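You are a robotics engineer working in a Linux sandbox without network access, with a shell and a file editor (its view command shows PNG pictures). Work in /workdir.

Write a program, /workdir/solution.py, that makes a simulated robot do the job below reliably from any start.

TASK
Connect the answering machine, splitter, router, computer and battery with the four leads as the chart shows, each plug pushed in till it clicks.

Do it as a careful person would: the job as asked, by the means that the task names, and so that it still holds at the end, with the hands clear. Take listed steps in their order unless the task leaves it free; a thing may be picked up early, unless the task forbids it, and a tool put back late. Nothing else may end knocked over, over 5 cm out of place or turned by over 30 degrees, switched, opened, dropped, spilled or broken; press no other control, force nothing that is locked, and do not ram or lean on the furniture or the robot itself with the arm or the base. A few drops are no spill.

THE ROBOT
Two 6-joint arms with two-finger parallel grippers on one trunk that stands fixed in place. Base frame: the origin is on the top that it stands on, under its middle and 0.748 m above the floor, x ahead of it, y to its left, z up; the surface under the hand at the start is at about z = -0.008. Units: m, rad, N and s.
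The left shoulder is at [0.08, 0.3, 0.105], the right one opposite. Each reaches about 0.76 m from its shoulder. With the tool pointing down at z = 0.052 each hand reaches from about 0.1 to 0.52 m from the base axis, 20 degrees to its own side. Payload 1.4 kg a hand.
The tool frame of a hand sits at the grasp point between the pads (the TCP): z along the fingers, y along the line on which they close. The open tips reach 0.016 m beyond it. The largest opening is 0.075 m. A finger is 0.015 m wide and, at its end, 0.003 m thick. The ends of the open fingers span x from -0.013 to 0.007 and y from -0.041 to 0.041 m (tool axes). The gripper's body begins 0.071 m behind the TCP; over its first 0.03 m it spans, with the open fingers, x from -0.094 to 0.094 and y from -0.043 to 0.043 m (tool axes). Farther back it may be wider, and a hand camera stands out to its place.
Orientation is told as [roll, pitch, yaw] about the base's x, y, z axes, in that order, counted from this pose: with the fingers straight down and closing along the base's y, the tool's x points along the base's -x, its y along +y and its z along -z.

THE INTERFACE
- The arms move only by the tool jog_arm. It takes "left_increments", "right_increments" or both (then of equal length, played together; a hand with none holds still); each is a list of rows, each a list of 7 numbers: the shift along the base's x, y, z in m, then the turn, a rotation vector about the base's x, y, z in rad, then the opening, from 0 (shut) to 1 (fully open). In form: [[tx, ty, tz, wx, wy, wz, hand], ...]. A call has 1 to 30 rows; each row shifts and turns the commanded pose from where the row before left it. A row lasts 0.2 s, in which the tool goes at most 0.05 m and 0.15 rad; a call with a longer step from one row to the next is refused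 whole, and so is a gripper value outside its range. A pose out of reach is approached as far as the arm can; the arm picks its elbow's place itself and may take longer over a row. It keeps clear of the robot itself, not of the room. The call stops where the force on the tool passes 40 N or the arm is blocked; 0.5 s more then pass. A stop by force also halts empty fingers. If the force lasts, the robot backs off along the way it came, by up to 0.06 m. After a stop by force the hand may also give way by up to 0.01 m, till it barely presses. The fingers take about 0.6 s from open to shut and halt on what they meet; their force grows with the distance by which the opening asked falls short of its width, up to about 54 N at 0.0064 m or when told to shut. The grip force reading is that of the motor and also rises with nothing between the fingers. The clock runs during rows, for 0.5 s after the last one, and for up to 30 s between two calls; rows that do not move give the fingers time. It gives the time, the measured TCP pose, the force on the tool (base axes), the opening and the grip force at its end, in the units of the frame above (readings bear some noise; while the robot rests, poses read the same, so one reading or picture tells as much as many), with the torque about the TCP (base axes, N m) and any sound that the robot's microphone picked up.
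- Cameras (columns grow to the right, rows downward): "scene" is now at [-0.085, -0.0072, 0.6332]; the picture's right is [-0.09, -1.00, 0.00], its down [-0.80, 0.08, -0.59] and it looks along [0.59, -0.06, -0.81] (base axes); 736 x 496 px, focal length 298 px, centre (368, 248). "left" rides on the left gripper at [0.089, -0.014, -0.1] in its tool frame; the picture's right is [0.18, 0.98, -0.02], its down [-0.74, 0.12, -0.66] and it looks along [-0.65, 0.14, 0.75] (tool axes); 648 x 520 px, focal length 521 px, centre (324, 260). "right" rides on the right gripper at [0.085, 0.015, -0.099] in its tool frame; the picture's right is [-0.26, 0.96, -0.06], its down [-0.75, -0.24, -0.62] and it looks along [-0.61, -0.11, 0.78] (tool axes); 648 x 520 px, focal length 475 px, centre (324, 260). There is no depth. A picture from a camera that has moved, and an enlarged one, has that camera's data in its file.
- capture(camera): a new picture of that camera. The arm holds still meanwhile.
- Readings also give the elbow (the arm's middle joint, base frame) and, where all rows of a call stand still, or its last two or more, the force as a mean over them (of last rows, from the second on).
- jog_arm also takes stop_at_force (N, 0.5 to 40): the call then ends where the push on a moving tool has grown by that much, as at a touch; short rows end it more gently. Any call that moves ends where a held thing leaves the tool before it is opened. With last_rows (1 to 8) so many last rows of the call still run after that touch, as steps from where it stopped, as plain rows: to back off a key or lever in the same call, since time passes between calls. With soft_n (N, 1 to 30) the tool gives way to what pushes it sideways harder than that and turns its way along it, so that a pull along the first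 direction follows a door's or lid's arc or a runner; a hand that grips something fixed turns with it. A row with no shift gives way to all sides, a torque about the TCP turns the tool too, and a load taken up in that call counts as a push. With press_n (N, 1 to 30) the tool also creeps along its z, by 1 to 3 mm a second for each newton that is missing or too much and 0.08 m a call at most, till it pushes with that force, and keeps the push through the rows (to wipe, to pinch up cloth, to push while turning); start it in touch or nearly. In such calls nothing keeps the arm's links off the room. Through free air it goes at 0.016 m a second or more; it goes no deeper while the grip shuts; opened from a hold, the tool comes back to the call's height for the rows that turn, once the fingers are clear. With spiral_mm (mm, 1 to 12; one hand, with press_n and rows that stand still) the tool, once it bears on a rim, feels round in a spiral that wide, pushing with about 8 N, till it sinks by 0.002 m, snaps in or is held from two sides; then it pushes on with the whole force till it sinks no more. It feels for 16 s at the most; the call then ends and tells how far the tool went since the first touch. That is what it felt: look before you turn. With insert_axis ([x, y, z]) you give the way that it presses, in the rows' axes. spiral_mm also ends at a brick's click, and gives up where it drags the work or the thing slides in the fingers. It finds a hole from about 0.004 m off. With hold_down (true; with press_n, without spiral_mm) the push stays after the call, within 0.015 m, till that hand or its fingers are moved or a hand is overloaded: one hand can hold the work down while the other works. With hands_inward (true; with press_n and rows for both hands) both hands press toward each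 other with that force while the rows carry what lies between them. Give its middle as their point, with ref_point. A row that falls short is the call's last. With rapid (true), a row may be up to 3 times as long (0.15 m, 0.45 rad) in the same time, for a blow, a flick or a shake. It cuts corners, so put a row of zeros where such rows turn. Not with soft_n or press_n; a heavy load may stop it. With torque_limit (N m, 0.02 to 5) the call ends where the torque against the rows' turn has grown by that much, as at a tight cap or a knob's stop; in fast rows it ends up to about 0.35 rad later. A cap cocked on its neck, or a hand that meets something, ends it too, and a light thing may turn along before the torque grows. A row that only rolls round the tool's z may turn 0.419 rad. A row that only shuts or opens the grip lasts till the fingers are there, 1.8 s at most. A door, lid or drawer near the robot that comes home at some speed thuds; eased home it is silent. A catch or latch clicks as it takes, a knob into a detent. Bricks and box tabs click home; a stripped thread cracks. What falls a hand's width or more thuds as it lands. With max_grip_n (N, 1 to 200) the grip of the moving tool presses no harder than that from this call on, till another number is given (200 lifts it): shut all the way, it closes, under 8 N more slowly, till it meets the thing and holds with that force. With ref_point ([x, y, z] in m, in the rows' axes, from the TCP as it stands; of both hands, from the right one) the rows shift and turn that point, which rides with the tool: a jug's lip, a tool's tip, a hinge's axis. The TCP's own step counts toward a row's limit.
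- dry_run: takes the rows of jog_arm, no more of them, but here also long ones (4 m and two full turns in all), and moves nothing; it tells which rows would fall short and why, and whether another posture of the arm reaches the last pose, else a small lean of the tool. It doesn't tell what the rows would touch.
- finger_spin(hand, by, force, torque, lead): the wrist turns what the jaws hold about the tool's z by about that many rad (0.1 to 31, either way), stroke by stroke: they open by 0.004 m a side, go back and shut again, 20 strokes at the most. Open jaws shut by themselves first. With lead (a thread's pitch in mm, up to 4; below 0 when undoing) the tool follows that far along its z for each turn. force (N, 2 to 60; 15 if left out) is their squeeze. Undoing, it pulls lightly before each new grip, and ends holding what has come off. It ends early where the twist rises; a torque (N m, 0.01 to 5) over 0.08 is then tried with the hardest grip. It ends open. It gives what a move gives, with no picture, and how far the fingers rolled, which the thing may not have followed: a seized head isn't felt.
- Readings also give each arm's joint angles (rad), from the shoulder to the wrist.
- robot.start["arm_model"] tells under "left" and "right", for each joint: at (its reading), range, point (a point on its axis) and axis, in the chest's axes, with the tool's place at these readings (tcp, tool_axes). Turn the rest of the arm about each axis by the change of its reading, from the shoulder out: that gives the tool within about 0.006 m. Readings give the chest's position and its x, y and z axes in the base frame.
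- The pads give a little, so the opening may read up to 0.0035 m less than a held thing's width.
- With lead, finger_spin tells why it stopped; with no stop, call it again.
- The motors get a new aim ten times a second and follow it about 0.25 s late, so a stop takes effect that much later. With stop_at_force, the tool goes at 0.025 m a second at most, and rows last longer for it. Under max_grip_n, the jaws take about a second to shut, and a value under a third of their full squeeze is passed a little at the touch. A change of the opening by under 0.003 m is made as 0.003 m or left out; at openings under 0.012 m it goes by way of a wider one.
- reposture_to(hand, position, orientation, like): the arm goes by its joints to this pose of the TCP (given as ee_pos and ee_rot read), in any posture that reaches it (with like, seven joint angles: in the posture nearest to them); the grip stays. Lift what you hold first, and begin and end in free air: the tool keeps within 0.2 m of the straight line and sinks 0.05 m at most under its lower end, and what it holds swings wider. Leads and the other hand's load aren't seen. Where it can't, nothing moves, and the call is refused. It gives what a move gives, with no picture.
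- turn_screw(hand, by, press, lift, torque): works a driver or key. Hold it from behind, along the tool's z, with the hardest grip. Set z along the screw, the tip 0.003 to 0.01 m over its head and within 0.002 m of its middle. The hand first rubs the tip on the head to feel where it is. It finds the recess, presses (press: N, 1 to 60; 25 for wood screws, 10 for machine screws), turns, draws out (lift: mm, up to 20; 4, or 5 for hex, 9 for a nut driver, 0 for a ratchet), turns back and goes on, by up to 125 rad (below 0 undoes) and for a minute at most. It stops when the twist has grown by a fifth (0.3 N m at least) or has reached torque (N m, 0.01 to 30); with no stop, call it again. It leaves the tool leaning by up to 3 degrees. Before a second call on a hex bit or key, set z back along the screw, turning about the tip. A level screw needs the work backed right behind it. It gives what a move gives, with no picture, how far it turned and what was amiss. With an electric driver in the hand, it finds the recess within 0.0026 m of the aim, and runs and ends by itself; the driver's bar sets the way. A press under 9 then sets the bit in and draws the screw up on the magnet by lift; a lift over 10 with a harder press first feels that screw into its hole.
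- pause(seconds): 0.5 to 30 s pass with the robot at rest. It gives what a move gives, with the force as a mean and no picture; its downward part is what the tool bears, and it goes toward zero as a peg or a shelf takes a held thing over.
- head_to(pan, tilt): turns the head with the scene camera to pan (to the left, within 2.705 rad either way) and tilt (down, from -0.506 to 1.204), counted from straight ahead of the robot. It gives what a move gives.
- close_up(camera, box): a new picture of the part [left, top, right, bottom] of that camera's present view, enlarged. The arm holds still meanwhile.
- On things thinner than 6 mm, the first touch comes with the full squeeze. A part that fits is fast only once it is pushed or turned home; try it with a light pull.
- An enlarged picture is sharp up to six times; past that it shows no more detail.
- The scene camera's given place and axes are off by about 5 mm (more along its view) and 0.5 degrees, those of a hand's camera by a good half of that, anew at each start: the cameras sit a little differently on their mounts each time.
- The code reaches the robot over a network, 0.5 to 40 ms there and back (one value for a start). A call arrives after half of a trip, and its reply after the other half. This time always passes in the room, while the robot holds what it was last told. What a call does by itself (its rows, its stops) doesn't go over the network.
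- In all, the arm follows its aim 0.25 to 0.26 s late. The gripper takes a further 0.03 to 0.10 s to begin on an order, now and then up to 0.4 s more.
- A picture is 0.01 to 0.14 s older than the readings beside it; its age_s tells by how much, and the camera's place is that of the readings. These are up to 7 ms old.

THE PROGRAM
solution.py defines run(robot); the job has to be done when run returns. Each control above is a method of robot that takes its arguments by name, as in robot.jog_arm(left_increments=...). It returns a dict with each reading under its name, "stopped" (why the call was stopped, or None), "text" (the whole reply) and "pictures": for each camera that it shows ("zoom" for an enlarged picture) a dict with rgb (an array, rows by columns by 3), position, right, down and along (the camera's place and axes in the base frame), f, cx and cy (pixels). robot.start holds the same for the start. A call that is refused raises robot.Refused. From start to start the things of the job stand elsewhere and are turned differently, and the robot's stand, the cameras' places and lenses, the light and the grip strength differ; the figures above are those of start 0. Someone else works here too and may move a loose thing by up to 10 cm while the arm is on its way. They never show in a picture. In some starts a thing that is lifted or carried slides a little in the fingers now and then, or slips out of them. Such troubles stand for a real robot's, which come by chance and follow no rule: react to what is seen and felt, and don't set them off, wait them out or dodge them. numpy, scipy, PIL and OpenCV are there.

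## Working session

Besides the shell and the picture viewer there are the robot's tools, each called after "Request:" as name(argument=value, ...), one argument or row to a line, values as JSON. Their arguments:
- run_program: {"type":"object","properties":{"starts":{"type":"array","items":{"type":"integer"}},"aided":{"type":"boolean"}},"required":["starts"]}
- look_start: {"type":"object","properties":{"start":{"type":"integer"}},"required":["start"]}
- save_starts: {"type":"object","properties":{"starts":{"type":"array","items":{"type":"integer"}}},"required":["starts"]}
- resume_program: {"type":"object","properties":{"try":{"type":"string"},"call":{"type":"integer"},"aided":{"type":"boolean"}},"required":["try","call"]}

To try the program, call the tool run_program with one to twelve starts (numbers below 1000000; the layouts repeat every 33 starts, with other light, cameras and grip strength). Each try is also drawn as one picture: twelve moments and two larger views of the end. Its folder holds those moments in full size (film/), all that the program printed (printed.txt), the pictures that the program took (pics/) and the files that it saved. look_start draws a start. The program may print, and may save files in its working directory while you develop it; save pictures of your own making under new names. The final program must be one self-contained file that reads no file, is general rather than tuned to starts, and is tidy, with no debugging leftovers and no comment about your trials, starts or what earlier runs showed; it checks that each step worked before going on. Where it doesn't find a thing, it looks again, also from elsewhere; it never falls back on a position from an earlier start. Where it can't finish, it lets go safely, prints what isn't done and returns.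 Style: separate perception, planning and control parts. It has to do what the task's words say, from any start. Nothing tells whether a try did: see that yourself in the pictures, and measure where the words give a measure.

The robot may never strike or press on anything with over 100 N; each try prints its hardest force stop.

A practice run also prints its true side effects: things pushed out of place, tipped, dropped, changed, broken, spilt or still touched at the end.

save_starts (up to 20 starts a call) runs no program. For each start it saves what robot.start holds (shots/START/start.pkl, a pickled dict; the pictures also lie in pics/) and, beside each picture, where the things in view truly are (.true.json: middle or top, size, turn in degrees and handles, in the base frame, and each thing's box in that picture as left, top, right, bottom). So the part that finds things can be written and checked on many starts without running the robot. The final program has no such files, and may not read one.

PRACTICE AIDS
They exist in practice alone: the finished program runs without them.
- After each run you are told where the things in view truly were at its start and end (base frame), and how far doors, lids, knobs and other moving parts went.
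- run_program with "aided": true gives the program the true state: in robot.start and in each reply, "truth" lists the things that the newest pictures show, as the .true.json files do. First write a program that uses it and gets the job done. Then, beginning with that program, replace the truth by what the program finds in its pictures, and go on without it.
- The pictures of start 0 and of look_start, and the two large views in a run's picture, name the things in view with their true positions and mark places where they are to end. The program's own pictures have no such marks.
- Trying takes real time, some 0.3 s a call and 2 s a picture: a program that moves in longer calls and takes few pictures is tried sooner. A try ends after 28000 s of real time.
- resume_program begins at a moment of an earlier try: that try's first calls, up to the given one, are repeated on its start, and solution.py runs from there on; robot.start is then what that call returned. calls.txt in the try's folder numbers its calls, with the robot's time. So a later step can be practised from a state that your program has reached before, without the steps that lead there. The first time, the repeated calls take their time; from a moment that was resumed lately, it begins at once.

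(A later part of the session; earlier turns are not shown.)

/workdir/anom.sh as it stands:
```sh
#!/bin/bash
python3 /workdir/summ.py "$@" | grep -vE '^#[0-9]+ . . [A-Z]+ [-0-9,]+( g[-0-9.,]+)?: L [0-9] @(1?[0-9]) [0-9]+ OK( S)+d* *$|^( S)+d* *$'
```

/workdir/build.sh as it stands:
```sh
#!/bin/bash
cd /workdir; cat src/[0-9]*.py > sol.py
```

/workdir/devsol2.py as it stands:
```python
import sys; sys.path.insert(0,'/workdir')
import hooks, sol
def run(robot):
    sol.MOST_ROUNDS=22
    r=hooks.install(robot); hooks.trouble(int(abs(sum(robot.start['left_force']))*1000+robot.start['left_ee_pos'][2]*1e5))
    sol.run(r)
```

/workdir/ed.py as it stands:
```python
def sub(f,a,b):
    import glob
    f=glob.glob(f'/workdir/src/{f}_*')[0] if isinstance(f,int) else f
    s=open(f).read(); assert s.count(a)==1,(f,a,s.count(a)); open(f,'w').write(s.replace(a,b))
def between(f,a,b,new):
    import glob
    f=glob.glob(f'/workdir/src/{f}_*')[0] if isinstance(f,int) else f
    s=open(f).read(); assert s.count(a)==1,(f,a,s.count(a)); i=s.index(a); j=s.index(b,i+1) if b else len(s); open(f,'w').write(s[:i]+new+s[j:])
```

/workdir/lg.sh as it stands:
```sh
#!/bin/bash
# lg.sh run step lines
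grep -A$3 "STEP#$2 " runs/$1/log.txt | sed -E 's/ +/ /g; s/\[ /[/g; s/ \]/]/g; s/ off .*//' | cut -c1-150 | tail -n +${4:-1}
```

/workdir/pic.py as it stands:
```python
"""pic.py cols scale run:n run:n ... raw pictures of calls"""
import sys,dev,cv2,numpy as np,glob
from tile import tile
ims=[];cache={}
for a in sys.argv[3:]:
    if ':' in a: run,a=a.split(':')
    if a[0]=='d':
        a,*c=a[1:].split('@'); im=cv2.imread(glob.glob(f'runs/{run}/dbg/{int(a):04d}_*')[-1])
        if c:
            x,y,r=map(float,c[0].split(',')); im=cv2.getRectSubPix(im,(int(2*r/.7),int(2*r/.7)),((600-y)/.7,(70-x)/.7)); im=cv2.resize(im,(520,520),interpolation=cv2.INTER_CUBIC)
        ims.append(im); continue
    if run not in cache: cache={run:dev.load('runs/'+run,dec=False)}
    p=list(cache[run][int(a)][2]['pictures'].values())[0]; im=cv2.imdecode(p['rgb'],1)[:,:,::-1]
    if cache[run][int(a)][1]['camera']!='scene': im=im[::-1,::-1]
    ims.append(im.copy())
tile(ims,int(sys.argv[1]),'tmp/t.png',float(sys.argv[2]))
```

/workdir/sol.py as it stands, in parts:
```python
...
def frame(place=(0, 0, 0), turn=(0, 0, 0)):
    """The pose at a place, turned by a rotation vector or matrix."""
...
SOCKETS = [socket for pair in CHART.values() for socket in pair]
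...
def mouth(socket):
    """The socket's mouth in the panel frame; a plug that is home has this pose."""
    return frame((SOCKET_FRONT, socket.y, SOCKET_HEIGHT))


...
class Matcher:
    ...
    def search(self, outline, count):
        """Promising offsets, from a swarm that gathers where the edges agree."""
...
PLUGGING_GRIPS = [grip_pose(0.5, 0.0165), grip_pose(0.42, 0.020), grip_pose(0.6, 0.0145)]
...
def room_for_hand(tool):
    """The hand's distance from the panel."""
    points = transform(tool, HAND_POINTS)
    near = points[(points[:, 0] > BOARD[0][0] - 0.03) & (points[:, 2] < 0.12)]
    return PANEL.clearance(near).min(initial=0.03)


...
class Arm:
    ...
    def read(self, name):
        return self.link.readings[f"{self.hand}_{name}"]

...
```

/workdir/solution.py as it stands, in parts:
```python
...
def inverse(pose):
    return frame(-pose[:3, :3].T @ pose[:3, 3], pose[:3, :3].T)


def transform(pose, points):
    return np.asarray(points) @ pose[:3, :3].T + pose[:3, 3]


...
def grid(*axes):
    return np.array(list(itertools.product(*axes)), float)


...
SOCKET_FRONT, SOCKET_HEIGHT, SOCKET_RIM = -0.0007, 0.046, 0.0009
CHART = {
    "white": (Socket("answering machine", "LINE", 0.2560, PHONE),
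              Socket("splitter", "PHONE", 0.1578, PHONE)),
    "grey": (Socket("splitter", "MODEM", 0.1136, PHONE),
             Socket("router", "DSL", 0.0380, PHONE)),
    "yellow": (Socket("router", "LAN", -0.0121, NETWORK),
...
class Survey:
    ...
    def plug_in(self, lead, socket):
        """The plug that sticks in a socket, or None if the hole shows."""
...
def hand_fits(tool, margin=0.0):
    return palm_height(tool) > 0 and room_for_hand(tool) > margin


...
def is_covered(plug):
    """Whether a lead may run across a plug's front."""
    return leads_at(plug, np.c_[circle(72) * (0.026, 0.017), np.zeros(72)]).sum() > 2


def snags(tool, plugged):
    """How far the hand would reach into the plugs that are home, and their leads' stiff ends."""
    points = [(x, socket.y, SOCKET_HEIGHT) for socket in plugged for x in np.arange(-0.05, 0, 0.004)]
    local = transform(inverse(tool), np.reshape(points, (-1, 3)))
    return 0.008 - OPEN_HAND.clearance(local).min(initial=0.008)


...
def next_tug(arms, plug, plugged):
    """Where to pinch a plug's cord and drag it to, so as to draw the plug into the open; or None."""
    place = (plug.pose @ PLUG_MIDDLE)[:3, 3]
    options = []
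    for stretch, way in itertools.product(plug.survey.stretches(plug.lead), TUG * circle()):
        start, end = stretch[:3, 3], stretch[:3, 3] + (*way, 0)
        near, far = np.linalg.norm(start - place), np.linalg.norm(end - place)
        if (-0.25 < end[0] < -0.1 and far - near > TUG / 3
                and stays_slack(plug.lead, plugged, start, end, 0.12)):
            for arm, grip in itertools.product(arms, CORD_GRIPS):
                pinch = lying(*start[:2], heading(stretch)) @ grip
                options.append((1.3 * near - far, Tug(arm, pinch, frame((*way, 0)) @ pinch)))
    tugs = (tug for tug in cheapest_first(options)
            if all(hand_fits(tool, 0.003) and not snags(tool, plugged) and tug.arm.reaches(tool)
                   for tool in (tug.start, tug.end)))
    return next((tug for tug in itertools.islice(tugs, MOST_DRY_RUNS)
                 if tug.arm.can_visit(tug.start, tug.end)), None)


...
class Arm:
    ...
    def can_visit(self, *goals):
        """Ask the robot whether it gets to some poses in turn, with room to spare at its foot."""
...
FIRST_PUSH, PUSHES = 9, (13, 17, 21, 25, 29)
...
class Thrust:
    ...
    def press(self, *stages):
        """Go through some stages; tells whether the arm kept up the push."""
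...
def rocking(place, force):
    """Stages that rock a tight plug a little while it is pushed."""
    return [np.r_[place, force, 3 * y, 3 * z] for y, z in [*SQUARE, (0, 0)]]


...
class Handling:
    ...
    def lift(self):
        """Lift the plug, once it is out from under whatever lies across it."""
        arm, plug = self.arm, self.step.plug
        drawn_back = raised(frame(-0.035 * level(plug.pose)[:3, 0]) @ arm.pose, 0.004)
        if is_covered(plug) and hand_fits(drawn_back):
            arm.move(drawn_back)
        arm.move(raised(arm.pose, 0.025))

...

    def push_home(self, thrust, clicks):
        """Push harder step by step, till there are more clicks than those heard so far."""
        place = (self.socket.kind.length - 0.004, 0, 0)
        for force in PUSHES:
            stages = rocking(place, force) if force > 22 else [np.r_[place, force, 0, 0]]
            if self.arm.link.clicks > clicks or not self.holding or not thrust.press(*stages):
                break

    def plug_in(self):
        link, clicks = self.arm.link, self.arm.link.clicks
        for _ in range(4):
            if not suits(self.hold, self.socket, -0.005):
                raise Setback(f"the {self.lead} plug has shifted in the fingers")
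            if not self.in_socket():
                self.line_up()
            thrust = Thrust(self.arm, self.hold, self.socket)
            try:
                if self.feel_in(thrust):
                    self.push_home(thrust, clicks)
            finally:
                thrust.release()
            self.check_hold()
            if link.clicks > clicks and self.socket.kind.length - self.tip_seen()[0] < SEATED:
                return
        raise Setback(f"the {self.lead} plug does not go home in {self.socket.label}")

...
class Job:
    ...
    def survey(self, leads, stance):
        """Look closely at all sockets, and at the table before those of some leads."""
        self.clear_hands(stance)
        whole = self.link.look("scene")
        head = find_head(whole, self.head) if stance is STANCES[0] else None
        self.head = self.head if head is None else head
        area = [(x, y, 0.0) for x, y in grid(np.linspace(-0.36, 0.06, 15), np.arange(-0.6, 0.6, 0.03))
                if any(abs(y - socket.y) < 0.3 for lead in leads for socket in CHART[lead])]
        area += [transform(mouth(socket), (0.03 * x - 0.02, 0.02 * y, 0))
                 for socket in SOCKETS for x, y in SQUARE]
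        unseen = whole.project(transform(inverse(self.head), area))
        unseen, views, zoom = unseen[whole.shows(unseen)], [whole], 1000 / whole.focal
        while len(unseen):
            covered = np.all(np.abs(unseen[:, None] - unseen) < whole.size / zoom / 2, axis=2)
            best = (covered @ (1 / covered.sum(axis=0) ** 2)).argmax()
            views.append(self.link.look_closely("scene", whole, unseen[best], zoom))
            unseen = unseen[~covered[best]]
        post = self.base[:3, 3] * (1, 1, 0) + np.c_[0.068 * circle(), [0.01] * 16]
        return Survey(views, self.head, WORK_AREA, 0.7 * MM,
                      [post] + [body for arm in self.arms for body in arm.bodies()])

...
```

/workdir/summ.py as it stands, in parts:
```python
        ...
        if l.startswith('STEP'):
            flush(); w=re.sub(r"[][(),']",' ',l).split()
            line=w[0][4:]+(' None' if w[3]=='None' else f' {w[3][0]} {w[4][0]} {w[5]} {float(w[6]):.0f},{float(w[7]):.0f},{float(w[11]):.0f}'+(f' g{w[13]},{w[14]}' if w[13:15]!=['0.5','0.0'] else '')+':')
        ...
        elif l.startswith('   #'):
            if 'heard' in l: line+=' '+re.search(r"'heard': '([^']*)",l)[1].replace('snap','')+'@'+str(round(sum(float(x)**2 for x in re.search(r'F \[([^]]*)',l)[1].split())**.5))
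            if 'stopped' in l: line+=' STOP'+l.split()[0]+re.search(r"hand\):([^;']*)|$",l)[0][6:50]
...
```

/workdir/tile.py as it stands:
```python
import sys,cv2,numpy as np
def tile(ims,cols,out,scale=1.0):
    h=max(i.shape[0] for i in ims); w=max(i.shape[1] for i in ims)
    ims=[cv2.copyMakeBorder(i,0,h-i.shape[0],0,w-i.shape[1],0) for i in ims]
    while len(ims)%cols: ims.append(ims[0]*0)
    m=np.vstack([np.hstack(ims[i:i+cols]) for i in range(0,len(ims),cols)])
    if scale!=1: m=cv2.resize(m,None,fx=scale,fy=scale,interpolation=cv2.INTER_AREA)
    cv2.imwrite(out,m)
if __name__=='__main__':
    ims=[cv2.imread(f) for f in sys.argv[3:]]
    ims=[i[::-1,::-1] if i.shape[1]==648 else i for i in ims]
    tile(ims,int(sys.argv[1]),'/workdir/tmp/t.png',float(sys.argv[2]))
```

```bash
cd /workdir && python3 - <<'EOF'
from ed import *
between(8,'''    def push_home(self, thrust, clicks):''','''    def plug_in(self):''','''    def push_home(self, thrust, clicks):
        """Push harder step by step till a new click is heard, and one step more to seat it."""
        place = (self.socket.kind.length - 0.004, 0, 0)
        for force in PUSHES:
            clicked = self.arm.link.clicks > clicks
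            tight = force > 22 and not clicked
            stages = rocking(place, force) if tight else [np.r_[place, force, 0, 0]]
            if not self.holding or not thrust.press(*stages) or clicked:
                break

''')
sub(8,'if is_covered(plug) and hand_fits(drawn_back):','if is_covered(plug) and hand_fits(drawn_back) and arm.can_visit(drawn_back):')
sub(6,'''    points = [(x, socket.y, SOCKET_HEIGHT) for socket in plugged for x in np.arange(-0.05, 0, 0.004)]
    local = transform(inverse(tool), np.reshape(points, (-1, 3)))
''','''    points = grid(np.arange(-0.05, 0, 0.004), [socket.y for socket in plugged], [SOCKET_HEIGHT])
    local = transform(inverse(tool), points.reshape(-1, 3))
''')
sub(6,'''"""Where to pinch a plug's cord and drag it to, so as to draw the plug into the open; or None."""''','''"""Where to pinch a plug's cord and drag it, to draw the plug into the open; or None."""''')
sub(8,'''        area = [(x, y, 0.0) for x, y in grid(np.linspace(-0.36, 0.06, 15), np.arange(-0.6, 0.6, 0.03))
                if any(abs(y - socket.y) < 0.3 for lead in leads for socket in CHART[lead])]
''','''        ys = [y for y in np.arange(-0.6, 0.6, 0.03)
              if any(abs(y - socket.y) < 0.3 for lead in leads for socket in CHART[lead])]
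        area = list(grid(np.linspace(-0.36, 0.06, 15), ys, [0]))
''')
EOF
./build.sh; awk 'length>100 {print FILENAME": "FNR": "length}' src/*.py; cp devsol2.py solution.py
```

```text
(no output)
```

Request:
run_program(
  starts=[301,310,316,323,328],
  aided=true,
)

```text
start 301: the program ran to its end; ended at 826 s after 759 calls; force stops 0; side effects: none; picture: runs/029_start301/film.png
truly, at the start (base frame, m): white phone lead middle [0.171, 0.438, -0.007]; white phone plug middle [0.219, 0.483, -0.004], turned -97.0 degrees; white phone plug middle [0.298, 0.416, -0.004], turned -80.0 degrees; grey phone lead middle [0.178, 0.181, -0.007]; grey phone plug middle [0.304, 0.247, -0.004], turned -75.0 degrees; grey phone plug middle [0.22, 0.153, -0.004], turned -55.0 degrees; yellow network lead middle [0.16, -0.034, -0.007]; yellow network plug middle [0.261, -0.022, -0.004], turned -125.0 degrees; yellow network plug middle [0.227, -0.087, -0.004], turned -86.0 degrees; black power lead middle [0.179, -0.224, -0.007]; black power plug middle [0.233, -0.171, -0.004], turned -101.0 degrees; black power plug middle [0.3, -0.303, -0.004], turned -107.0 degrees; wiring chart middle [0.621, 0.138, 0.156], turned -89.0 degrees
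truly, at the end (base frame, m): white phone lead middle [0.265, 0.288, 0.017]; white phone plug middle [0.352, 0.341, 0.036], turned -87.0 degrees; white phone plug middle [0.357, 0.243, 0.036], turned -87.0 degrees; grey phone lead middle [0.273, 0.159, 0.014]; grey phone plug middle [0.359, 0.199, 0.036], turned -87.0 degrees; grey phone plug middle [0.363, 0.124, 0.036], turned -87.0 degrees; yellow network lead middle [0.282, -0.011, 0.015]; yellow network plug middle [0.366, 0.074, 0.036], turned -87.0 degrees; yellow network plug middle [0.373, -0.08, 0.036], turned -87.0 degrees; black power lead middle [0.291, -0.086, 0.021]; black power plug middle [0.366, 0.024, 0.036], turned -87.0 degrees; black power plug middle [0.377, -0.188, 0.036], turned -87.0 degrees

start 310: the program ran to its end; ended at 1047 s after 1073 calls; force stops 0; side effects: none; picture: runs/029_start310/film.png
truly, at the start (base frame, m): white phone lead middle [0.16, 0.035, 0.003]; white phone plug middle [0.183, 0.142, 0.006], turned -45.0 degrees; white phone plug middle [0.267, 0.057, 0.006], turned -45.0 degrees; grey phone lead middle [0.201, -0.037, 0.004]; grey phone plug middle [0.302, 0.008, 0.006], turned -100.0 degrees; grey phone plug middle [0.282, -0.11, 0.006], turned -99.0 degrees; yellow network lead middle [0.206, -0.29, 0.003]; yellow network plug middle [0.353, -0.239, 0.006], turned -75.0 degrees; black power lead middle [0.202, -0.336, 0.002]; black power plug middle [0.317, -0.286, 0.006], turned -93.0 degrees; wiring chart middle [0.652, -0.186, 0.167], turned -84.0 degrees
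truly, at the end (base frame, m): white phone lead middle [0.281, 0.002, 0.024]; white phone plug middle [0.363, 0.062, 0.046], turned -84.0 degrees; white phone plug middle [0.373, -0.036, 0.046], turned -84.0 degrees; grey phone lead middle [0.293, -0.124, 0.025]; grey phone plug middle [0.377, -0.079, 0.046], turned -85.0 degrees; grey phone plug middle [0.384, -0.154, 0.046], turned -84.0 degrees; yellow network lead middle [0.307, -0.281, 0.027]; yellow network plug middle [0.39, -0.204, 0.046], turned -84.0 degrees; yellow network plug middle [0.405, -0.358, 0.046], turned -84.0 degrees; black power lead middle [0.313, -0.341, 0.015]; black power plug middle [0.393, -0.254, 0.045], turned -84.0 degrees; black power plug middle [0.401, -0.448, 0.017], turned -118.0 degrees

start 316: the program ran to its end; ended at 557 s after 571 calls; force stops 0; side effects: none; picture: runs/029_start316/film.png
truly, at the start (base frame, m): white phone lead middle [0.203, 0.354, -0.001]; white phone plug middle [0.305, 0.342, 0.002], turned -155.0 degrees; white phone plug middle [0.225, 0.239, 0.002], turned -127.0 degrees; grey phone lead middle [0.158, 0.101, 0.0]; grey phone plug middle [0.261, 0.172, 0.002], turned -80.0 degrees; grey phone plug middle [0.237, 0.018, 0.002], turned -109.0 degrees; yellow network lead middle [0.2, 0.05, -0.001]; yellow network plug middle [0.339, 0.073, 0.002], turned -93.0 degrees; yellow network plug middle [0.224, -0.04, 0.002], turned -117.0 degrees; black power lead middle [0.246, -0.274, -0.001]; black power plug middle [0.311, -0.16, 0.002], turned -42.0 degrees; black power plug middle [0.346, -0.321, 0.002], turned -77.0 degrees; wiring chart middle [0.651, 0.081, 0.162], turned -87.0 degrees
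truly, at the end (base frame, m): white phone lead middle [0.307, 0.296, 0.02]; white phone plug middle [0.398, 0.347, 0.042], turned -91.0 degrees; white phone plug middle [0.397, 0.248, 0.042], turned -91.0 degrees; grey phone lead middle [0.31, 0.165, 0.02]; grey phone plug middle [0.397, 0.205, 0.042], turned -91.0 degrees; grey phone plug middle [0.396, 0.129, 0.042], turned -90.0 degrees; yellow network lead middle [0.308, 0.004, 0.022]; yellow network plug middle [0.396, 0.079, 0.042], turned -90.0 degrees; yellow network plug middle [0.394, -0.075, 0.042], turned -91.0 degrees; black power lead middle [0.311, -0.073, 0.026]; black power plug middle [0.393, 0.029, 0.042], turned -90.0 degrees; black power plug middle [0.391, -0.183, 0.042], turned -91.0 degrees

start 323: the program ran to its end; ended at 583 s after 577 calls; force stops 0; side effects: none; picture: runs/029_start323/film.png
truly, at the start (base frame, m): white phone lead middle [0.211, 0.417, -0.005]; white phone plug middle [0.286, 0.364, -0.001], turned -77.0 degrees; grey phone lead middle [0.247, 0.211, -0.004]; grey phone plug middle [0.333, 0.193, -0.001], turned -145.0 degrees; grey phone plug middle [0.286, 0.155, 0.0], turned -105.0 degrees; yellow network lead middle [0.213, 0.065, -0.004]; yellow network plug middle [0.329, 0.144, -0.001], turned -74.0 degrees; yellow network plug middle [0.279, -0.023, -0.001], turned -105.0 degrees; black power lead middle [0.251, -0.301, -0.005]; black power plug middle [0.331, -0.233, -0.001], turned -91.0 degrees; black power plug middle [0.349, -0.369, -0.001], turned -92.0 degrees; wiring chart middle [0.652, 0.154, 0.156], turned -90.0 degrees
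truly, at the end (base frame, m): white phone lead middle [0.301, 0.291, 0.018]; white phone plug middle [0.385, 0.344, 0.039], turned -88.0 degrees; white phone plug middle [0.389, 0.246, 0.039], turned -88.0 degrees; grey phone lead middle [0.31, 0.155, 0.021]; grey phone plug middle [0.391, 0.202, 0.039], turned -88.0 degrees; grey phone plug middle [0.393, 0.127, 0.039], turned -87.0 degrees; yellow network lead middle [0.311, 0.001, 0.021]; yellow network plug middle [0.396, 0.077, 0.039], turned -88.0 degrees; yellow network plug middle [0.402, -0.077, 0.039], turned -88.0 degrees; black power lead middle [0.319, -0.083, 0.025]; black power plug middle [0.396, 0.027, 0.039], turned -87.0 degrees; black power plug middle [0.404, -0.185, 0.039], turned -89.0 degrees

start 328: the program ran to its end; ended at 608 s after 593 calls; force stops 0; side effects: none; picture: runs/029_start328/film.png
truly, at the start (base frame, m): white phone lead middle [0.14, 0.127, -0.002]; white phone plug middle [0.25, 0.167, 0.001], turned -93.0 degrees; white phone plug middle [0.205, 0.063, 0.001], turned -121.0 degrees; grey phone lead middle [0.202, -0.049, -0.002]; grey phone plug middle [0.287, -0.056, 0.001], turned -133.0 degrees; grey phone plug middle [0.266, -0.131, 0.001], turned -113.0 degrees; yellow network lead middle [0.255, -0.322, -0.002]; yellow network plug middle [0.306, -0.277, 0.001], turned -112.0 degrees; yellow network plug middle [0.379, -0.404, 0.001], turned -108.0 degrees; black power lead middle [0.186, -0.504, -0.002]; black power plug middle [0.241, -0.545, 0.001], turned -62.0 degrees; wiring chart middle [0.663, -0.181, 0.156], turned -87.0 degrees
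truly, at the end (base frame, m): white phone lead middle [0.296, -0.001, 0.024]; white phone plug middle [0.376, 0.068, 0.041], turned -85.0 degrees; white phone plug middle [0.385, -0.03, 0.041], turned -84.0 degrees; grey phone lead middle [0.307, -0.118, 0.021]; grey phone plug middle [0.389, -0.074, 0.041], turned -85.0 degrees; grey phone plug middle [0.396, -0.148, 0.041], turned -85.0 degrees; yellow network lead middle [0.321, -0.282, 0.02]; yellow network plug middle [0.402, -0.198, 0.041], turned -84.0 degrees; yellow network plug middle [0.416, -0.353, 0.041], turned -84.0 degrees; black power lead middle [0.334, -0.361, 0.026]; black power plug middle [0.405, -0.248, 0.041], turned -85.0 degrees; black power plug middle [0.425, -0.46, 0.041], turned -85.0 degrees
```

```bash
cd /workdir && cp sol.py solution.py; ./anom.sh runs/029*;  grep -B1 -h PLUGGED runs/029*/log.txt | grep tip | awk '{printf "%.0f\n",$2}' | sort -n | uniq -c
```

```text
== runs/029_start301
#22 l g DSL -145,80,33: L <DROP before> 21 <DROP half> <grey plug slipped out of the fingers.> S S S S S 
#120 r y LAN -148,-167,1: <DROP lift> <yellow plug slipped out of the fingers.> S S S S S 
#353 r b OUTPUT -85,-391,-20: L <DROP before> 12 <black plug slipped out of the fingers.> S S S S S 
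#759 None <All four leads are plugged in.> 
== runs/029_start310
#15 r g DSL -100,90,-15: L 5 <DROP half> <grey plug slipped out of the fingers.> S 
#72 r g DSL -1,38,0: 5 <DROP half> <grey plug slipped out of the fingers.> S 
#104 r g DSL -6,38,0 g0.42,0.0: 5 @13 10 OK S 
#197 r w PHONE -46,218,50: L 5 STOP#230 the arm was blocked (hand on something outs 6 STOP#239 the arm was blocked (hand on something outs 7 STOP#248 the arm was blocked (hand on something outs 7 STOP#257 the arm was blocked (hand on something outs <white plug does not go home in PHONE.> S 
#271 r w PHONE -4,158,-0: 7 @14 10 OK Sddd 
#304 r b OUTPUT -151,-224,-26: L <DROP before> 12 <black plug slipped out of the fingers.> S S S S Sddd 
#378 l w LINE -177,358,74 g0.25,3.14: LAY -150,256,-0 S S S S S 
#540 r y LAN -116,-218,-12: <covered> L 5 @15 10 OK S S S S S 
#615 r y LAN -42,-42,6: <DROP lift> <yellow plug slipped out of the fingers.> S S S S S 
#760 r y LAN -41,-41,3 g0.28,0.11: LAY -60,-27,0 S S S S S 
#893 None <TUG b 0.0 -126.0 -65.0 None> S S S S S 
#938 None <TUG b 0.0 -133.0 -82.0 None> S S S S S 
#983 None <TUG b 0.0 -126.0 -69.0 None> S S S S S 
#1028 None <TUG b 0.0 -133.0 -82.0 None> S S S S S 
#1073 None <Not done: the black lead is not in OUTPUT of the battery.> 
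== runs/029_start316
#141 r y LAN -173,-140,-26: L 4 @20 10 OK S 
#300 r b OUTPUT -67,-306,-58: <DROP lift> <black plug slipped out of the fingers.> S 
#325 l w LINE -101,238,-63: <DROP way> <white plug slipped out of the fingers.> S 
#355 l w LINE -84,240,-57: <covered> L 5 @14 10 OK Sd 
#399 l w PHONE -176,137,-36 g-0.25,0.0: <DROP lift> <white plug slipped out of the fingers.> S 
#423 r b OUTPUT -66,-295,-56 g0.42,0.0: <DROP lift> <black plug slipped out of the fingers.> S 
#493 l w PHONE -174,130,-41 g-0.0,0.0: LAY -105,173,-0 S 
#571 None <All four leads are plugged in.> 
== runs/029_start323
#147 r b OUTPUT -64,-458,-4: <DROP way> thud@1 <black plug slipped out of the fingers.> S 
#236 r b POWER -86,-286,-45: L <DROP before> 16 <black plug slipped out of the fingers.> S 
#284 l b POWER -16,-64,38: L -0 3 @21 9 OK S 
#338 l g MODEM -54,102,-15: <DROP lift> <grey plug slipped out of the fingers.> S 
#404 l w LINE -74,392,52: <covered> <DROP way> <white plug slipped out of the fingers.> S 
#487 r g DSL -64,58,37: SHORT#500 L 6 @10 11 OK S 
#577 None <All four leads are plugged in.> 
== runs/029_start328
#93 r g DSL -130,63,-28: <DROP lift> <grey plug slipped out of the fingers.> S 
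#224 l w PHONE -162,206,-65: L -2 4 <DROP half> <white plug slipped out of the fingers.> S 
#285 r w PHONE -6,158,-0: <slide -0.016> 5 @14 10 OK S S S S S 
#352 r y LAN -44,-218,-32: L <DROP before> 18 <yellow plug slipped out of the fingers.> S 
#400 r y LAN -17,-159,-8: L 4 <DROP half> <yellow plug slipped out of the fingers.> S 
#443 r y LAN -6,-168,-0: 4 @11 10 OK S 
#593 None <All four leads are plugged in.> 
      4 7
      1 8
      7 9
     20 10
      7 11
```

```bash
cd /workdir; cmp sol.py solution.py; python3 summ.py -f runs/029_start310 | sed -n '1,30p' | cut -c1-260; ls runs/029_start310/dbg | grep top | tr '\n' ' '; ./lg.sh 029_start310 197 62 22
```

```text
== runs/029_start310
 S P68
#15 r g DSL -100,90,-15: L (4.9,0.3,0.3) <DROP half> <grey plug slipped out of the fingers.> S P74 p80 g86
#72 r g DSL -1,38,0: (4.8,-0.1,0.5) <DROP half> <grey plug slipped out of the fingers.> S P74 p77
#104 r g DSL -6,38,0 g0.42,0.0: (5.4,-0.1,0.2) @13 (10.3,0.2,0.6) OK S P75 p73
#136 r g MODEM -61,216,14: L (5.5,0.1,0.2) @12 (10.2,-0.0,0.5) OK S P74 p81
#197 r w PHONE -46,218,50: L (5.0,-0.0,0.8) STOP#230 the arm was blocked (hand on something outs (6.4,-0.1,1.2) STOP#239 the arm was blocked (hand on something outs (6.6,-0.2,1.1) STOP#248 the arm was blocked (hand on something outs (6.7,-0.3,1.1) STOP#257 the
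#271 r w PHONE -4,158,-0: (6.6,-0.1,0.7) @14 (9.8,-0.0,0.7) OK Sddd P73 p81
#304 r b OUTPUT -151,-224,-26: L <DROP before> (12.4,-1.4,8.2) <black plug slipped out of the fingers.> S S S S Sddd P73 p72
#378 l w LINE -177,358,74 g0.25,3.14: LAY -150,256,-0 S S S S S P72 p78 g83
#450 l w LINE -144,266,33: L (4.2,-0.3,0.7) @12 (9.1,-0.3,0.8) OK S S S S S P75 p63
#540 r y LAN -116,-218,-12: <covered> L (5.2,0.0,0.6) @15 (9.9,0.1,0.6) OK S S S S S P73 p82
#615 r y LAN -42,-42,6: <DROP lift> <yellow plug slipped out of the fingers.> S S S S S P73 p89
#672 r b POWER -79,-86,32: L (4.0,-0.2,0.2) @13 (8.6,-0.2,0.1) OK S S S S S P72 p68
#760 r y LAN -41,-41,3 g0.28,0.11: LAY -60,-27,0 S S S S S P72 p83
#819 r y LAN -57,-25,9: L (5.4,0.1,0.3) @14 (10.5,0.2,0.4) OK S S S S S P72 p81
#893 None <TUG b 0.0 -126.0 -65.0 None> S S S S S P71
#938 None <TUG b 0.0 -133.0 -82.0 None> S S S S S P71
#983 None <TUG b 0.0 -126.0 -69.0 None> S S S S S P71
#1028 None <TUG b 0.0 -133.0 -82.0 None> S S S S S P71
#1073 None <Not done: the black lead is not in OUTPUT of the battery.> 
0014_top.jpg 0071_top.jpg 0103_top.jpg 0135_top.jpg 0196_top.jpg 0270_top.jpg 0300_top.jpg 0341_top.jpg 0348_top.jpg 0356_top.jpg 0364_top.jpg 0372_top.jpg 0416_top.jpg 0423_top.jpg 0431_top.jpg 0439_top.jpg 0447_top.jpg 0506_top.jpg 0513_top.jpg 0521_top.jpg 0529_top.jpg 0537_top.jpg 0581_top.jpg 0588_top.jpg 0596_top.jpg 0604_top.jpg 0612_top.jpg 0638_top.jpg 0645_top.jpg 0653_top.jpg 0661_top.jpg 0669_top.jpg 0726_top.jpg 0733_top.jpg 0741_top.jpg 0749_top.jpg 0757_top.jpg 0785_top.jpg 0792_top.jpg 0800_top.jpg 0808_top.jpg 0816_top.jpg 0860_top.jpg 0867_top.jpg 0875_top.jpg 0883_top.jpg 0891_top.jpg 0905_top.jpg 0912_top.jpg 0920_top.jpg 0928_top.jpg 0936_top.jpg 0950_top.jpg 0957_top.jpg 0965_top.jpg 0973_top.jpg 0981_top.jpg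 0995_top.jpg 1002_top.jpg 1010_top.jpg 1018_top.jpg 1026_top.jpg 1040_top.jpg 1047_top.jpg 1055_top.jpg 1063_top.jpg 1071_top.jpg  fit#216 panel sup 0.88 n 831
 fit#217 plug sup 0.85 n 235
 hold [-0.3 -0.2 1.9] [-3. -13. 0.1] at [-11.8 1.7 8.1] [-2.4 -13.9 0.4]
 #218 222.8 r d[11.3 -0.8 -2.8] [-36.1 156.1 59.1] [2.7 -15.5 -1.] F [-1.1 -0.6 0.2] op 12.0 
 #219 223.7 r d[-0.1 0.9 1.8] [-36.1 156.9 61.] [2.7 -15.5 -1.] F [-1.5 -0.2 -0.7] op 12.0 
 fit#220 panel sup 0.89 n 639
 fit#221 plug sup 0.79 n 229
 hold [-0.1 -0.2 1.8] [-2.5 -13.1 0.1] at [-2.1 -0.6 0.1] [0.1 -0.1 -0.1]
 #222 225.1 r d[-0.8 0.3 0.3] [-35.9 157.4 61.1] [2.6 -15.6 -0.9] F [-0.8 -1. -0.6] op 12.0 
 fit#223 panel sup 0.89 n 632
 fit#224 plug sup 0.77 n 230
 hold [-0. -0.2 1.7] [-2.2 -13. 0.2] at [-2.1 -0.5 0.1] [0.4 -0. -0.2]
 lined
 #225 228.5 r d[61. 14.5 20.8] [-25.5 155.9 61.7] [2.3 -17. -1.4] F [-8.7 -0.6 -0.1] op 12.0 
 fit#226 panel sup 0.89 n 681
 tip 5.0 -0.0 0.8
 #227 230.3 r d[30.5 4.4 12.9] [-22. 155.6 61.6] [2.1 -16.9 -1.5] F [-19.2 -6.5 -2.2] op 12.0 
 #228 231.7 r d[23.8 2.8 15.5] [-21.1 155.4 62.1] [2. -17. -1.8] F [-18.9 -3.6 0.1] op 12.0 
 #229 233.0 r d[22.7 1.3 17.7] [-20.3 155.2 62.4] [2. -17.2 -1.9] F [-23.9 -2.2 0.7] op 12.0 
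 #230 235.2 r d[21.2 -0.2 19.6] [-25.8 156.2 61.8] [2.4 -15.7 -1.9] F [-0.9 0.1 -2.4] op 12.0 {'stopped': 'stopped in row 9 (right hand): the arm was 
 #231 236.1 r d[0.1 -0.6 0.1] [-25.8 156. 61.8] [2.2 -15.8 -1.2] F [-2.3 -0.9 0.5] op 12.0 
 #232 237.2 r d[-0. 0.4 -0.1] [-25.8 156. 61.8] [2.2 -15.8 -1.3] F [-0.8 0.2 1.6] op 12.0 
 fit#233 plug sup 0.84 n 206
 hold [-0.5 -0.1 2.] [-1.2 -13.1 0.2] at [7.4 -1.6 1.3] [1.1 -0.3 -0.5]
 #234 240.5 r d[51.3 14.7 19.2] [-23.9 155.9 61.7] [1.1 -17.3 -0.8] F [-8.4 -1.3 2.] op 12.0 
 fit#235 panel sup 0.90 n 689
 tip 6.4 -0.1 1.2
 #236 242.3 r d[30.3 4.4 12.6] [-22.1 155.6 61.5] [0.7 -17.2 -1.] F [-21.8 -5.8 -2.] op 12.0 
 #237 243.6 r d[23.7 2.8 15.3] [-21.3 155.5 61.8] [0.7 -17.4 -1.2] F [-20.5 -4. -0.6] op 12.0 
 #238 245.0 r d[22.6 1.4 17.4] [-20.1 155.4 62.2] [0.5 -17.5 -1.2] F [-25.3 -6. -0.3] op 12.0 
 #239 246.9 r d[21.2 -0.1 19.3] [-25.9 156.3 61.6] [1.2 -15.8 -1.2] F [-0.4 -0.3 -1.] op 12.0 {'stopped': 'stopped in row 8 (right hand): the arm was 
 #240 247.8 r d[0.1 -0.4 0.1] [-25.7 156.3 61.6] [1.1 -15.9 -0.9] F [-2.1 -1.3 1.7] op 12.0 
 #241 248.9 r d[0.1 0.4 -0.1] [-25.9 156.4 61.5] [0.9 -16.2 -0.8] F [-0.1 0.6 2.4] op 12.0 
 fit#242 plug sup 0.83 n 203
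 hold [-0.3 -0.1 1.9] [-0.8 -13. 0.2] at [7.4 -1.5 1.] [0.1 -0.6 -0.3]
 #243 252.2 r d[51.1 14.5 19.5] [-23.8 156. 61.4] [0.4 -17.3 -0.8] F [-8.6 -3.2 -1.] op 12.0 
 fit#244 panel sup 0.89 n 693
 tip 6.6 -0.2 1.1
 #245 254.0 r d[30.3 4.5 12.6] [-22.1 156. 61.7] [0.2 -17.4 -0.9] F [-17.4 -4.3 0.4] op 12.0 
 #246 255.3 r d[23.7 2.9 15.2] [-21.2 155.4 61.8] [0.1 -17.5 -1.1] F [-20.3 -3.5 2.] op 12.0 
 #247 256.6 r d[22.5 1.4 17.4] [-20. 155.5 61.9] [0.2 -17.6 -1.2] F [-25.8 -4.6 -0.1] op 12.0 
 #248 258.6 r d[21.1 -0.1 19.3] [-26. 156.4 61.5] [0.8 -15.9 -1.1] F [-0.2 0. -0.5] op 12.0 {'stopped': 'stopped in row 8 (right hand): the arm was bl
```

```bash
cd /workdir && ./lg.sh 029_start310 197 21; python3 -c "
from sol import *
for pitch in (0,-4,-7,-10,-13,-16):
    h=inverse(PLUGGING_GRIPS[0])@frame((0,-.0002,.0017*pitch/-13),Rotation.from_euler('xyz',(-2.2,pitch,0.2),degrees=True).as_matrix())
    print(pitch,[round(room_for_hand(mouth(s)@inverse(h))*1000,1) for s in SOCKETS[1::6]])
"; python3 pic.py 3 1 029_start310:d196@-60,220,70 d341@-60,-260,110 d891@-90,-220,160 226 244 d212
```

```text
STEP#197 cpu 24 ('right', 'white', 'PHONE', '[-46.5 217.7 5.7] [-13.8 1. 50.1]', 'grip', [0.5, 0.0])
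 #198 202.9 r d[277.4 553.8 -68.1] [-60.6 197.1 66.1] [-0.2 -17.3 49.5] F [1.4 2.8 1.1] op 20.8 
 #199 203.7 r d[0. 0. 0.] [-61.2 197.3 65.7] [-0.2 -17.3 49.6] F [0.3 0.7 -0.4] op 20.8 
 fit#200 panel sup 0.93 n 635
 fit#201 plug sup 0.56 n 208
 fit#201 plug sup 0.90 n 209
 #202 208.2 r d[-6. 7.2 -22.5] [-67.2 205.3 40.2] [-18.9 -12.3 52.4] F [0.4 -1.5 -0.8] op 20.8 
 #203 209.1 r d[0.2 -0.2 1.] [-67.8 206.2 40.1] [-19.1 -12.6 52.] F [1.5 2.3 0.5] op 20.8 
 #204 210.0 r d[0.7 -0.9 1.] [-67.7 205.7 39.9] [-19.1 -12.5 51.9] F [0.7 0.6 0.7] op 20.8 
 #205 210.9 r d[0.6 -0.5 1.2] [-67.6 204.5 40.] [-19.1 -12.4 51.8] F [0. -0.3 -0.1] op 20.8 
 #206 211.9 r d[0.4 0.5 1.1] [-67.5 204.6 40.4] [-19.1 -12.3 51.8] F [-0.3 0.4 -0.2] op 20.8 
 fit#207 plug sup 0.88 n 230
 #208 213.4 r d[0.7 0.5 -14.6] [-65.9 206.5 30.7] [-19.1 -12.8 51.8] F [-0.2 0.1 0.6] op 20.8 
 #209 214.3 r d[-0.6 -1.4 -3.9] [-66.8 204.9 26.] [-18.9 -12.5 51.8] F [0.4 -0.2 1.3] op 20.8 
 hold0 [-0.1 0.1 -0.2] [-0. 0.1 -0.1] plug [-48.8 216.3 9.2] [-19.1 14.8 42.5]
 #210 215.4 r d[0. 0. 0.] [-67.2 205. 25.8] [-18.9 -12.3 51.9] F [-0.7 -1. 1.9] op 12.0 
 #211 216.5 r d[-0.1 -0.2 25.] [-67.3 203.5 45.5] [-18.9 -11.7 51.9] F [-1.1 0.2 -1.5] op 12.0 
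 fit#212 plug sup 0.83 n 204
 hold [-0.2 -0.2 -0.3] [-0.2 0. 0.1] at [-37.7 56.8 -17.5] [-19.4 15.5 42.8]
 #214 219.8 r d[23.9 -44.9 11.2] [-47.7 159.1 63.5] [0.5 -29.3 -0.2] F [0.5 0.6 0.7] op 12.4 
 #215 220.6 r d[0. 0. 0.] [-47.6 159. 63.6] [0.5 -29.3 -0.2] F [-0.8 0. 0.3] op 12.4 
 fit#216 panel sup 0.88 n 831
0 [np.float64(5.5), np.float64(2.8)]
-4 [np.float64(3.4), np.float64(0.2)]
-7 [np.float64(1.9), np.float64(-1.8)]
-10 [np.float64(0.5), np.float64(-3.7)]
-13 [np.float64(-1.0), np.float64(-5.0)]
-16 [np.float64(-2.3), np.float64(-5.7)]
```

```bash
cd /workdir && grep -m1 -o "stopped in row 9.*" runs/029_start310/log.txt | cut -c1-300; cat > tmp/room.py <<'EOF'
import sys,re,glob; sys.path.insert(0,'/workdir')
from sol import *
rows=[]
for run in sorted(glob.glob('runs/01[6-9]*')+glob.glob('runs/02*')):
    try: L=open(run+'/log.txt').read().split('\n')
    except OSError: continue
    for l in L:
        w=re.sub(r"[][(),']",' ',l).split()
        if l.startswith('STEP') and w[3]!='None':
            s=[s for s in CHART[w[4]] if s.label==w[5]][0]; lean=float(w[13]); g={0.5:0,0.42:1,0.6:2}.get(lean) if float(w[14])==0 else None; n=w[0]; stops=0; F=0
        elif l.startswith(' hold '): h=np.array(w[1:7],float)
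        elif l.startswith(' tip'): t=float(w[1])
        elif 'stopped' in l: stops+=1
        elif 'snap' in l: F=sum(float(x)**2 for x in re.search(r'F \[([^]]*)',l)[1].split())**.5
        if (l.startswith('PLUGGED') or 'does not go home' in l) and g is not None:
            H=inverse(PLUGGING_GRIPS[g])@frame(h[:3]/1000,Rotation.from_euler('xyz',h[3:],degrees=True).as_matrix())
            rows.append((round(room_for_hand(mouth(s)@inverse(H))*1000,1),round(t-s.kind.length*1000,1),round(F),stops,s.label,g,h[4],run[5:],n))
rows.sort()
print(len(rows))
for r in rows[:25]+[r for r in rows[25:] if r[3]]: print(*r)
for lab in ['LINE','PHONE','MODEM','DSL','LAN','POWER','OUTPUT']:
    a=np.array([r[:3] for r in rows if r[4]==lab]); print(lab,len(a),a.mean(0).round(1),a.std(0).round(1))
EOF
python3 tmp/room.py
```

```text
stopped in row 9 (right hand): the arm was blocked (hand on something outside); the commanded pose is now the measured one'}
469
-2.7 -2.8 16 0 OUTPUT 0 -0.3 016_start22 STEP#246
-1.1 -4.3 0 4 PHONE 0 -13.0 029_start310 STEP#197
-0.2 -1.6 17 0 OUTPUT 0 0.5 029_start301 STEP#429
-0.1 -1.5 13 0 OUTPUT 0 0.4 024_start131 STEP#240
-0.0 -1.8 13 0 OUTPUT 0 0.7 029_start328 STEP#473
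0.1 -1.7 17 0 OUTPUT 0 0.6 021_start29 STEP#286
0.3 -2.1 17 0 OUTPUT 0 0.1 017_start2 STEP#16
0.5 -2.0 14 0 OUTPUT 0 0.9 017_start15 STEP#274
0.5 -1.8 10 0 OUTPUT 0 0.6 017_start16 STEP#257
0.5 -1.8 14 0 OUTPUT 0 0.7 018_start10 STEP#154
0.5 -1.6 14 0 OUTPUT 0 -0.1 016_start12 STEP#148
0.5 -1.4 13 0 OUTPUT 0 0.4 017_start12 STEP#272
0.5 -1.4 16 0 OUTPUT 0 0.6 021_start28 STEP#5766
0.5 -1.3 12 0 OUTPUT 0 0.6 022_start30 STEP#187
0.7 -2.2 14 0 OUTPUT 0 0.8 017_start23 STEP#113
0.7 -1.6 15 0 OUTPUT 0 0.4 018_start12 STEP#137
0.8 -1.6 16 0 OUTPUT 0 0.5 020_start24 STEP#122
0.8 -0.3 13 0 OUTPUT 0 0.2 019_start8 STEP#123
0.9 -2.0 12 0 OUTPUT 0 0.4 022_start1039 STEP#213
0.9 -1.7 12 0 OUTPUT 0 0.8 029_start323 STEP#181
1.0 -2.5 12 0 OUTPUT 0 0.7 020_start19 STEP#15
1.0 -0.3 10 0 OUTPUT 0 0.4 020_start18 STEP#332
1.1 -1.7 12 0 OUTPUT 0 0.5 017_start10 STEP#106
1.1 -1.5 16 0 OUTPUT 0 0.3 028_start215 STEP#385
1.2 -2.0 10 0 OUTPUT 0 1.5 018_start23 STEP#314
7.3 -0.7 15 1 LAN 0 3.3 020_start18 STEP#277
7.3 -0.5 15 1 LAN 0 3.3 019_start14 STEP#203
7.5 -0.4 0 1 LAN 0 2.2 022_start31 STEP#261
7.5 -0.4 15 1 LAN 0 3.4 021_start28 STEP#5590
LINE 57 [ 5.4 -1.6 14.1] [0.6 0.4 2.3]
PHONE 55 [ 5.4 -1.4 13.1] [1.3 0.5 3. ]
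MODEM 59 [ 6.6 -0.4 12.9] [0.6 0.5 2.4]
DSL 59 [ 6.4 -0.7 12.9] [1.3 0.5 1.9]
LAN 120 [ 6.3 -0.9 14.7] [1.2 0.4 3.6]
POWER 59 [ 5.3 -0.2 13.8] [0.9 0.4 2.6]
OUTPUT 60 [ 1.5 -1.2 14. ] [1.1 0.9 2.1]
```

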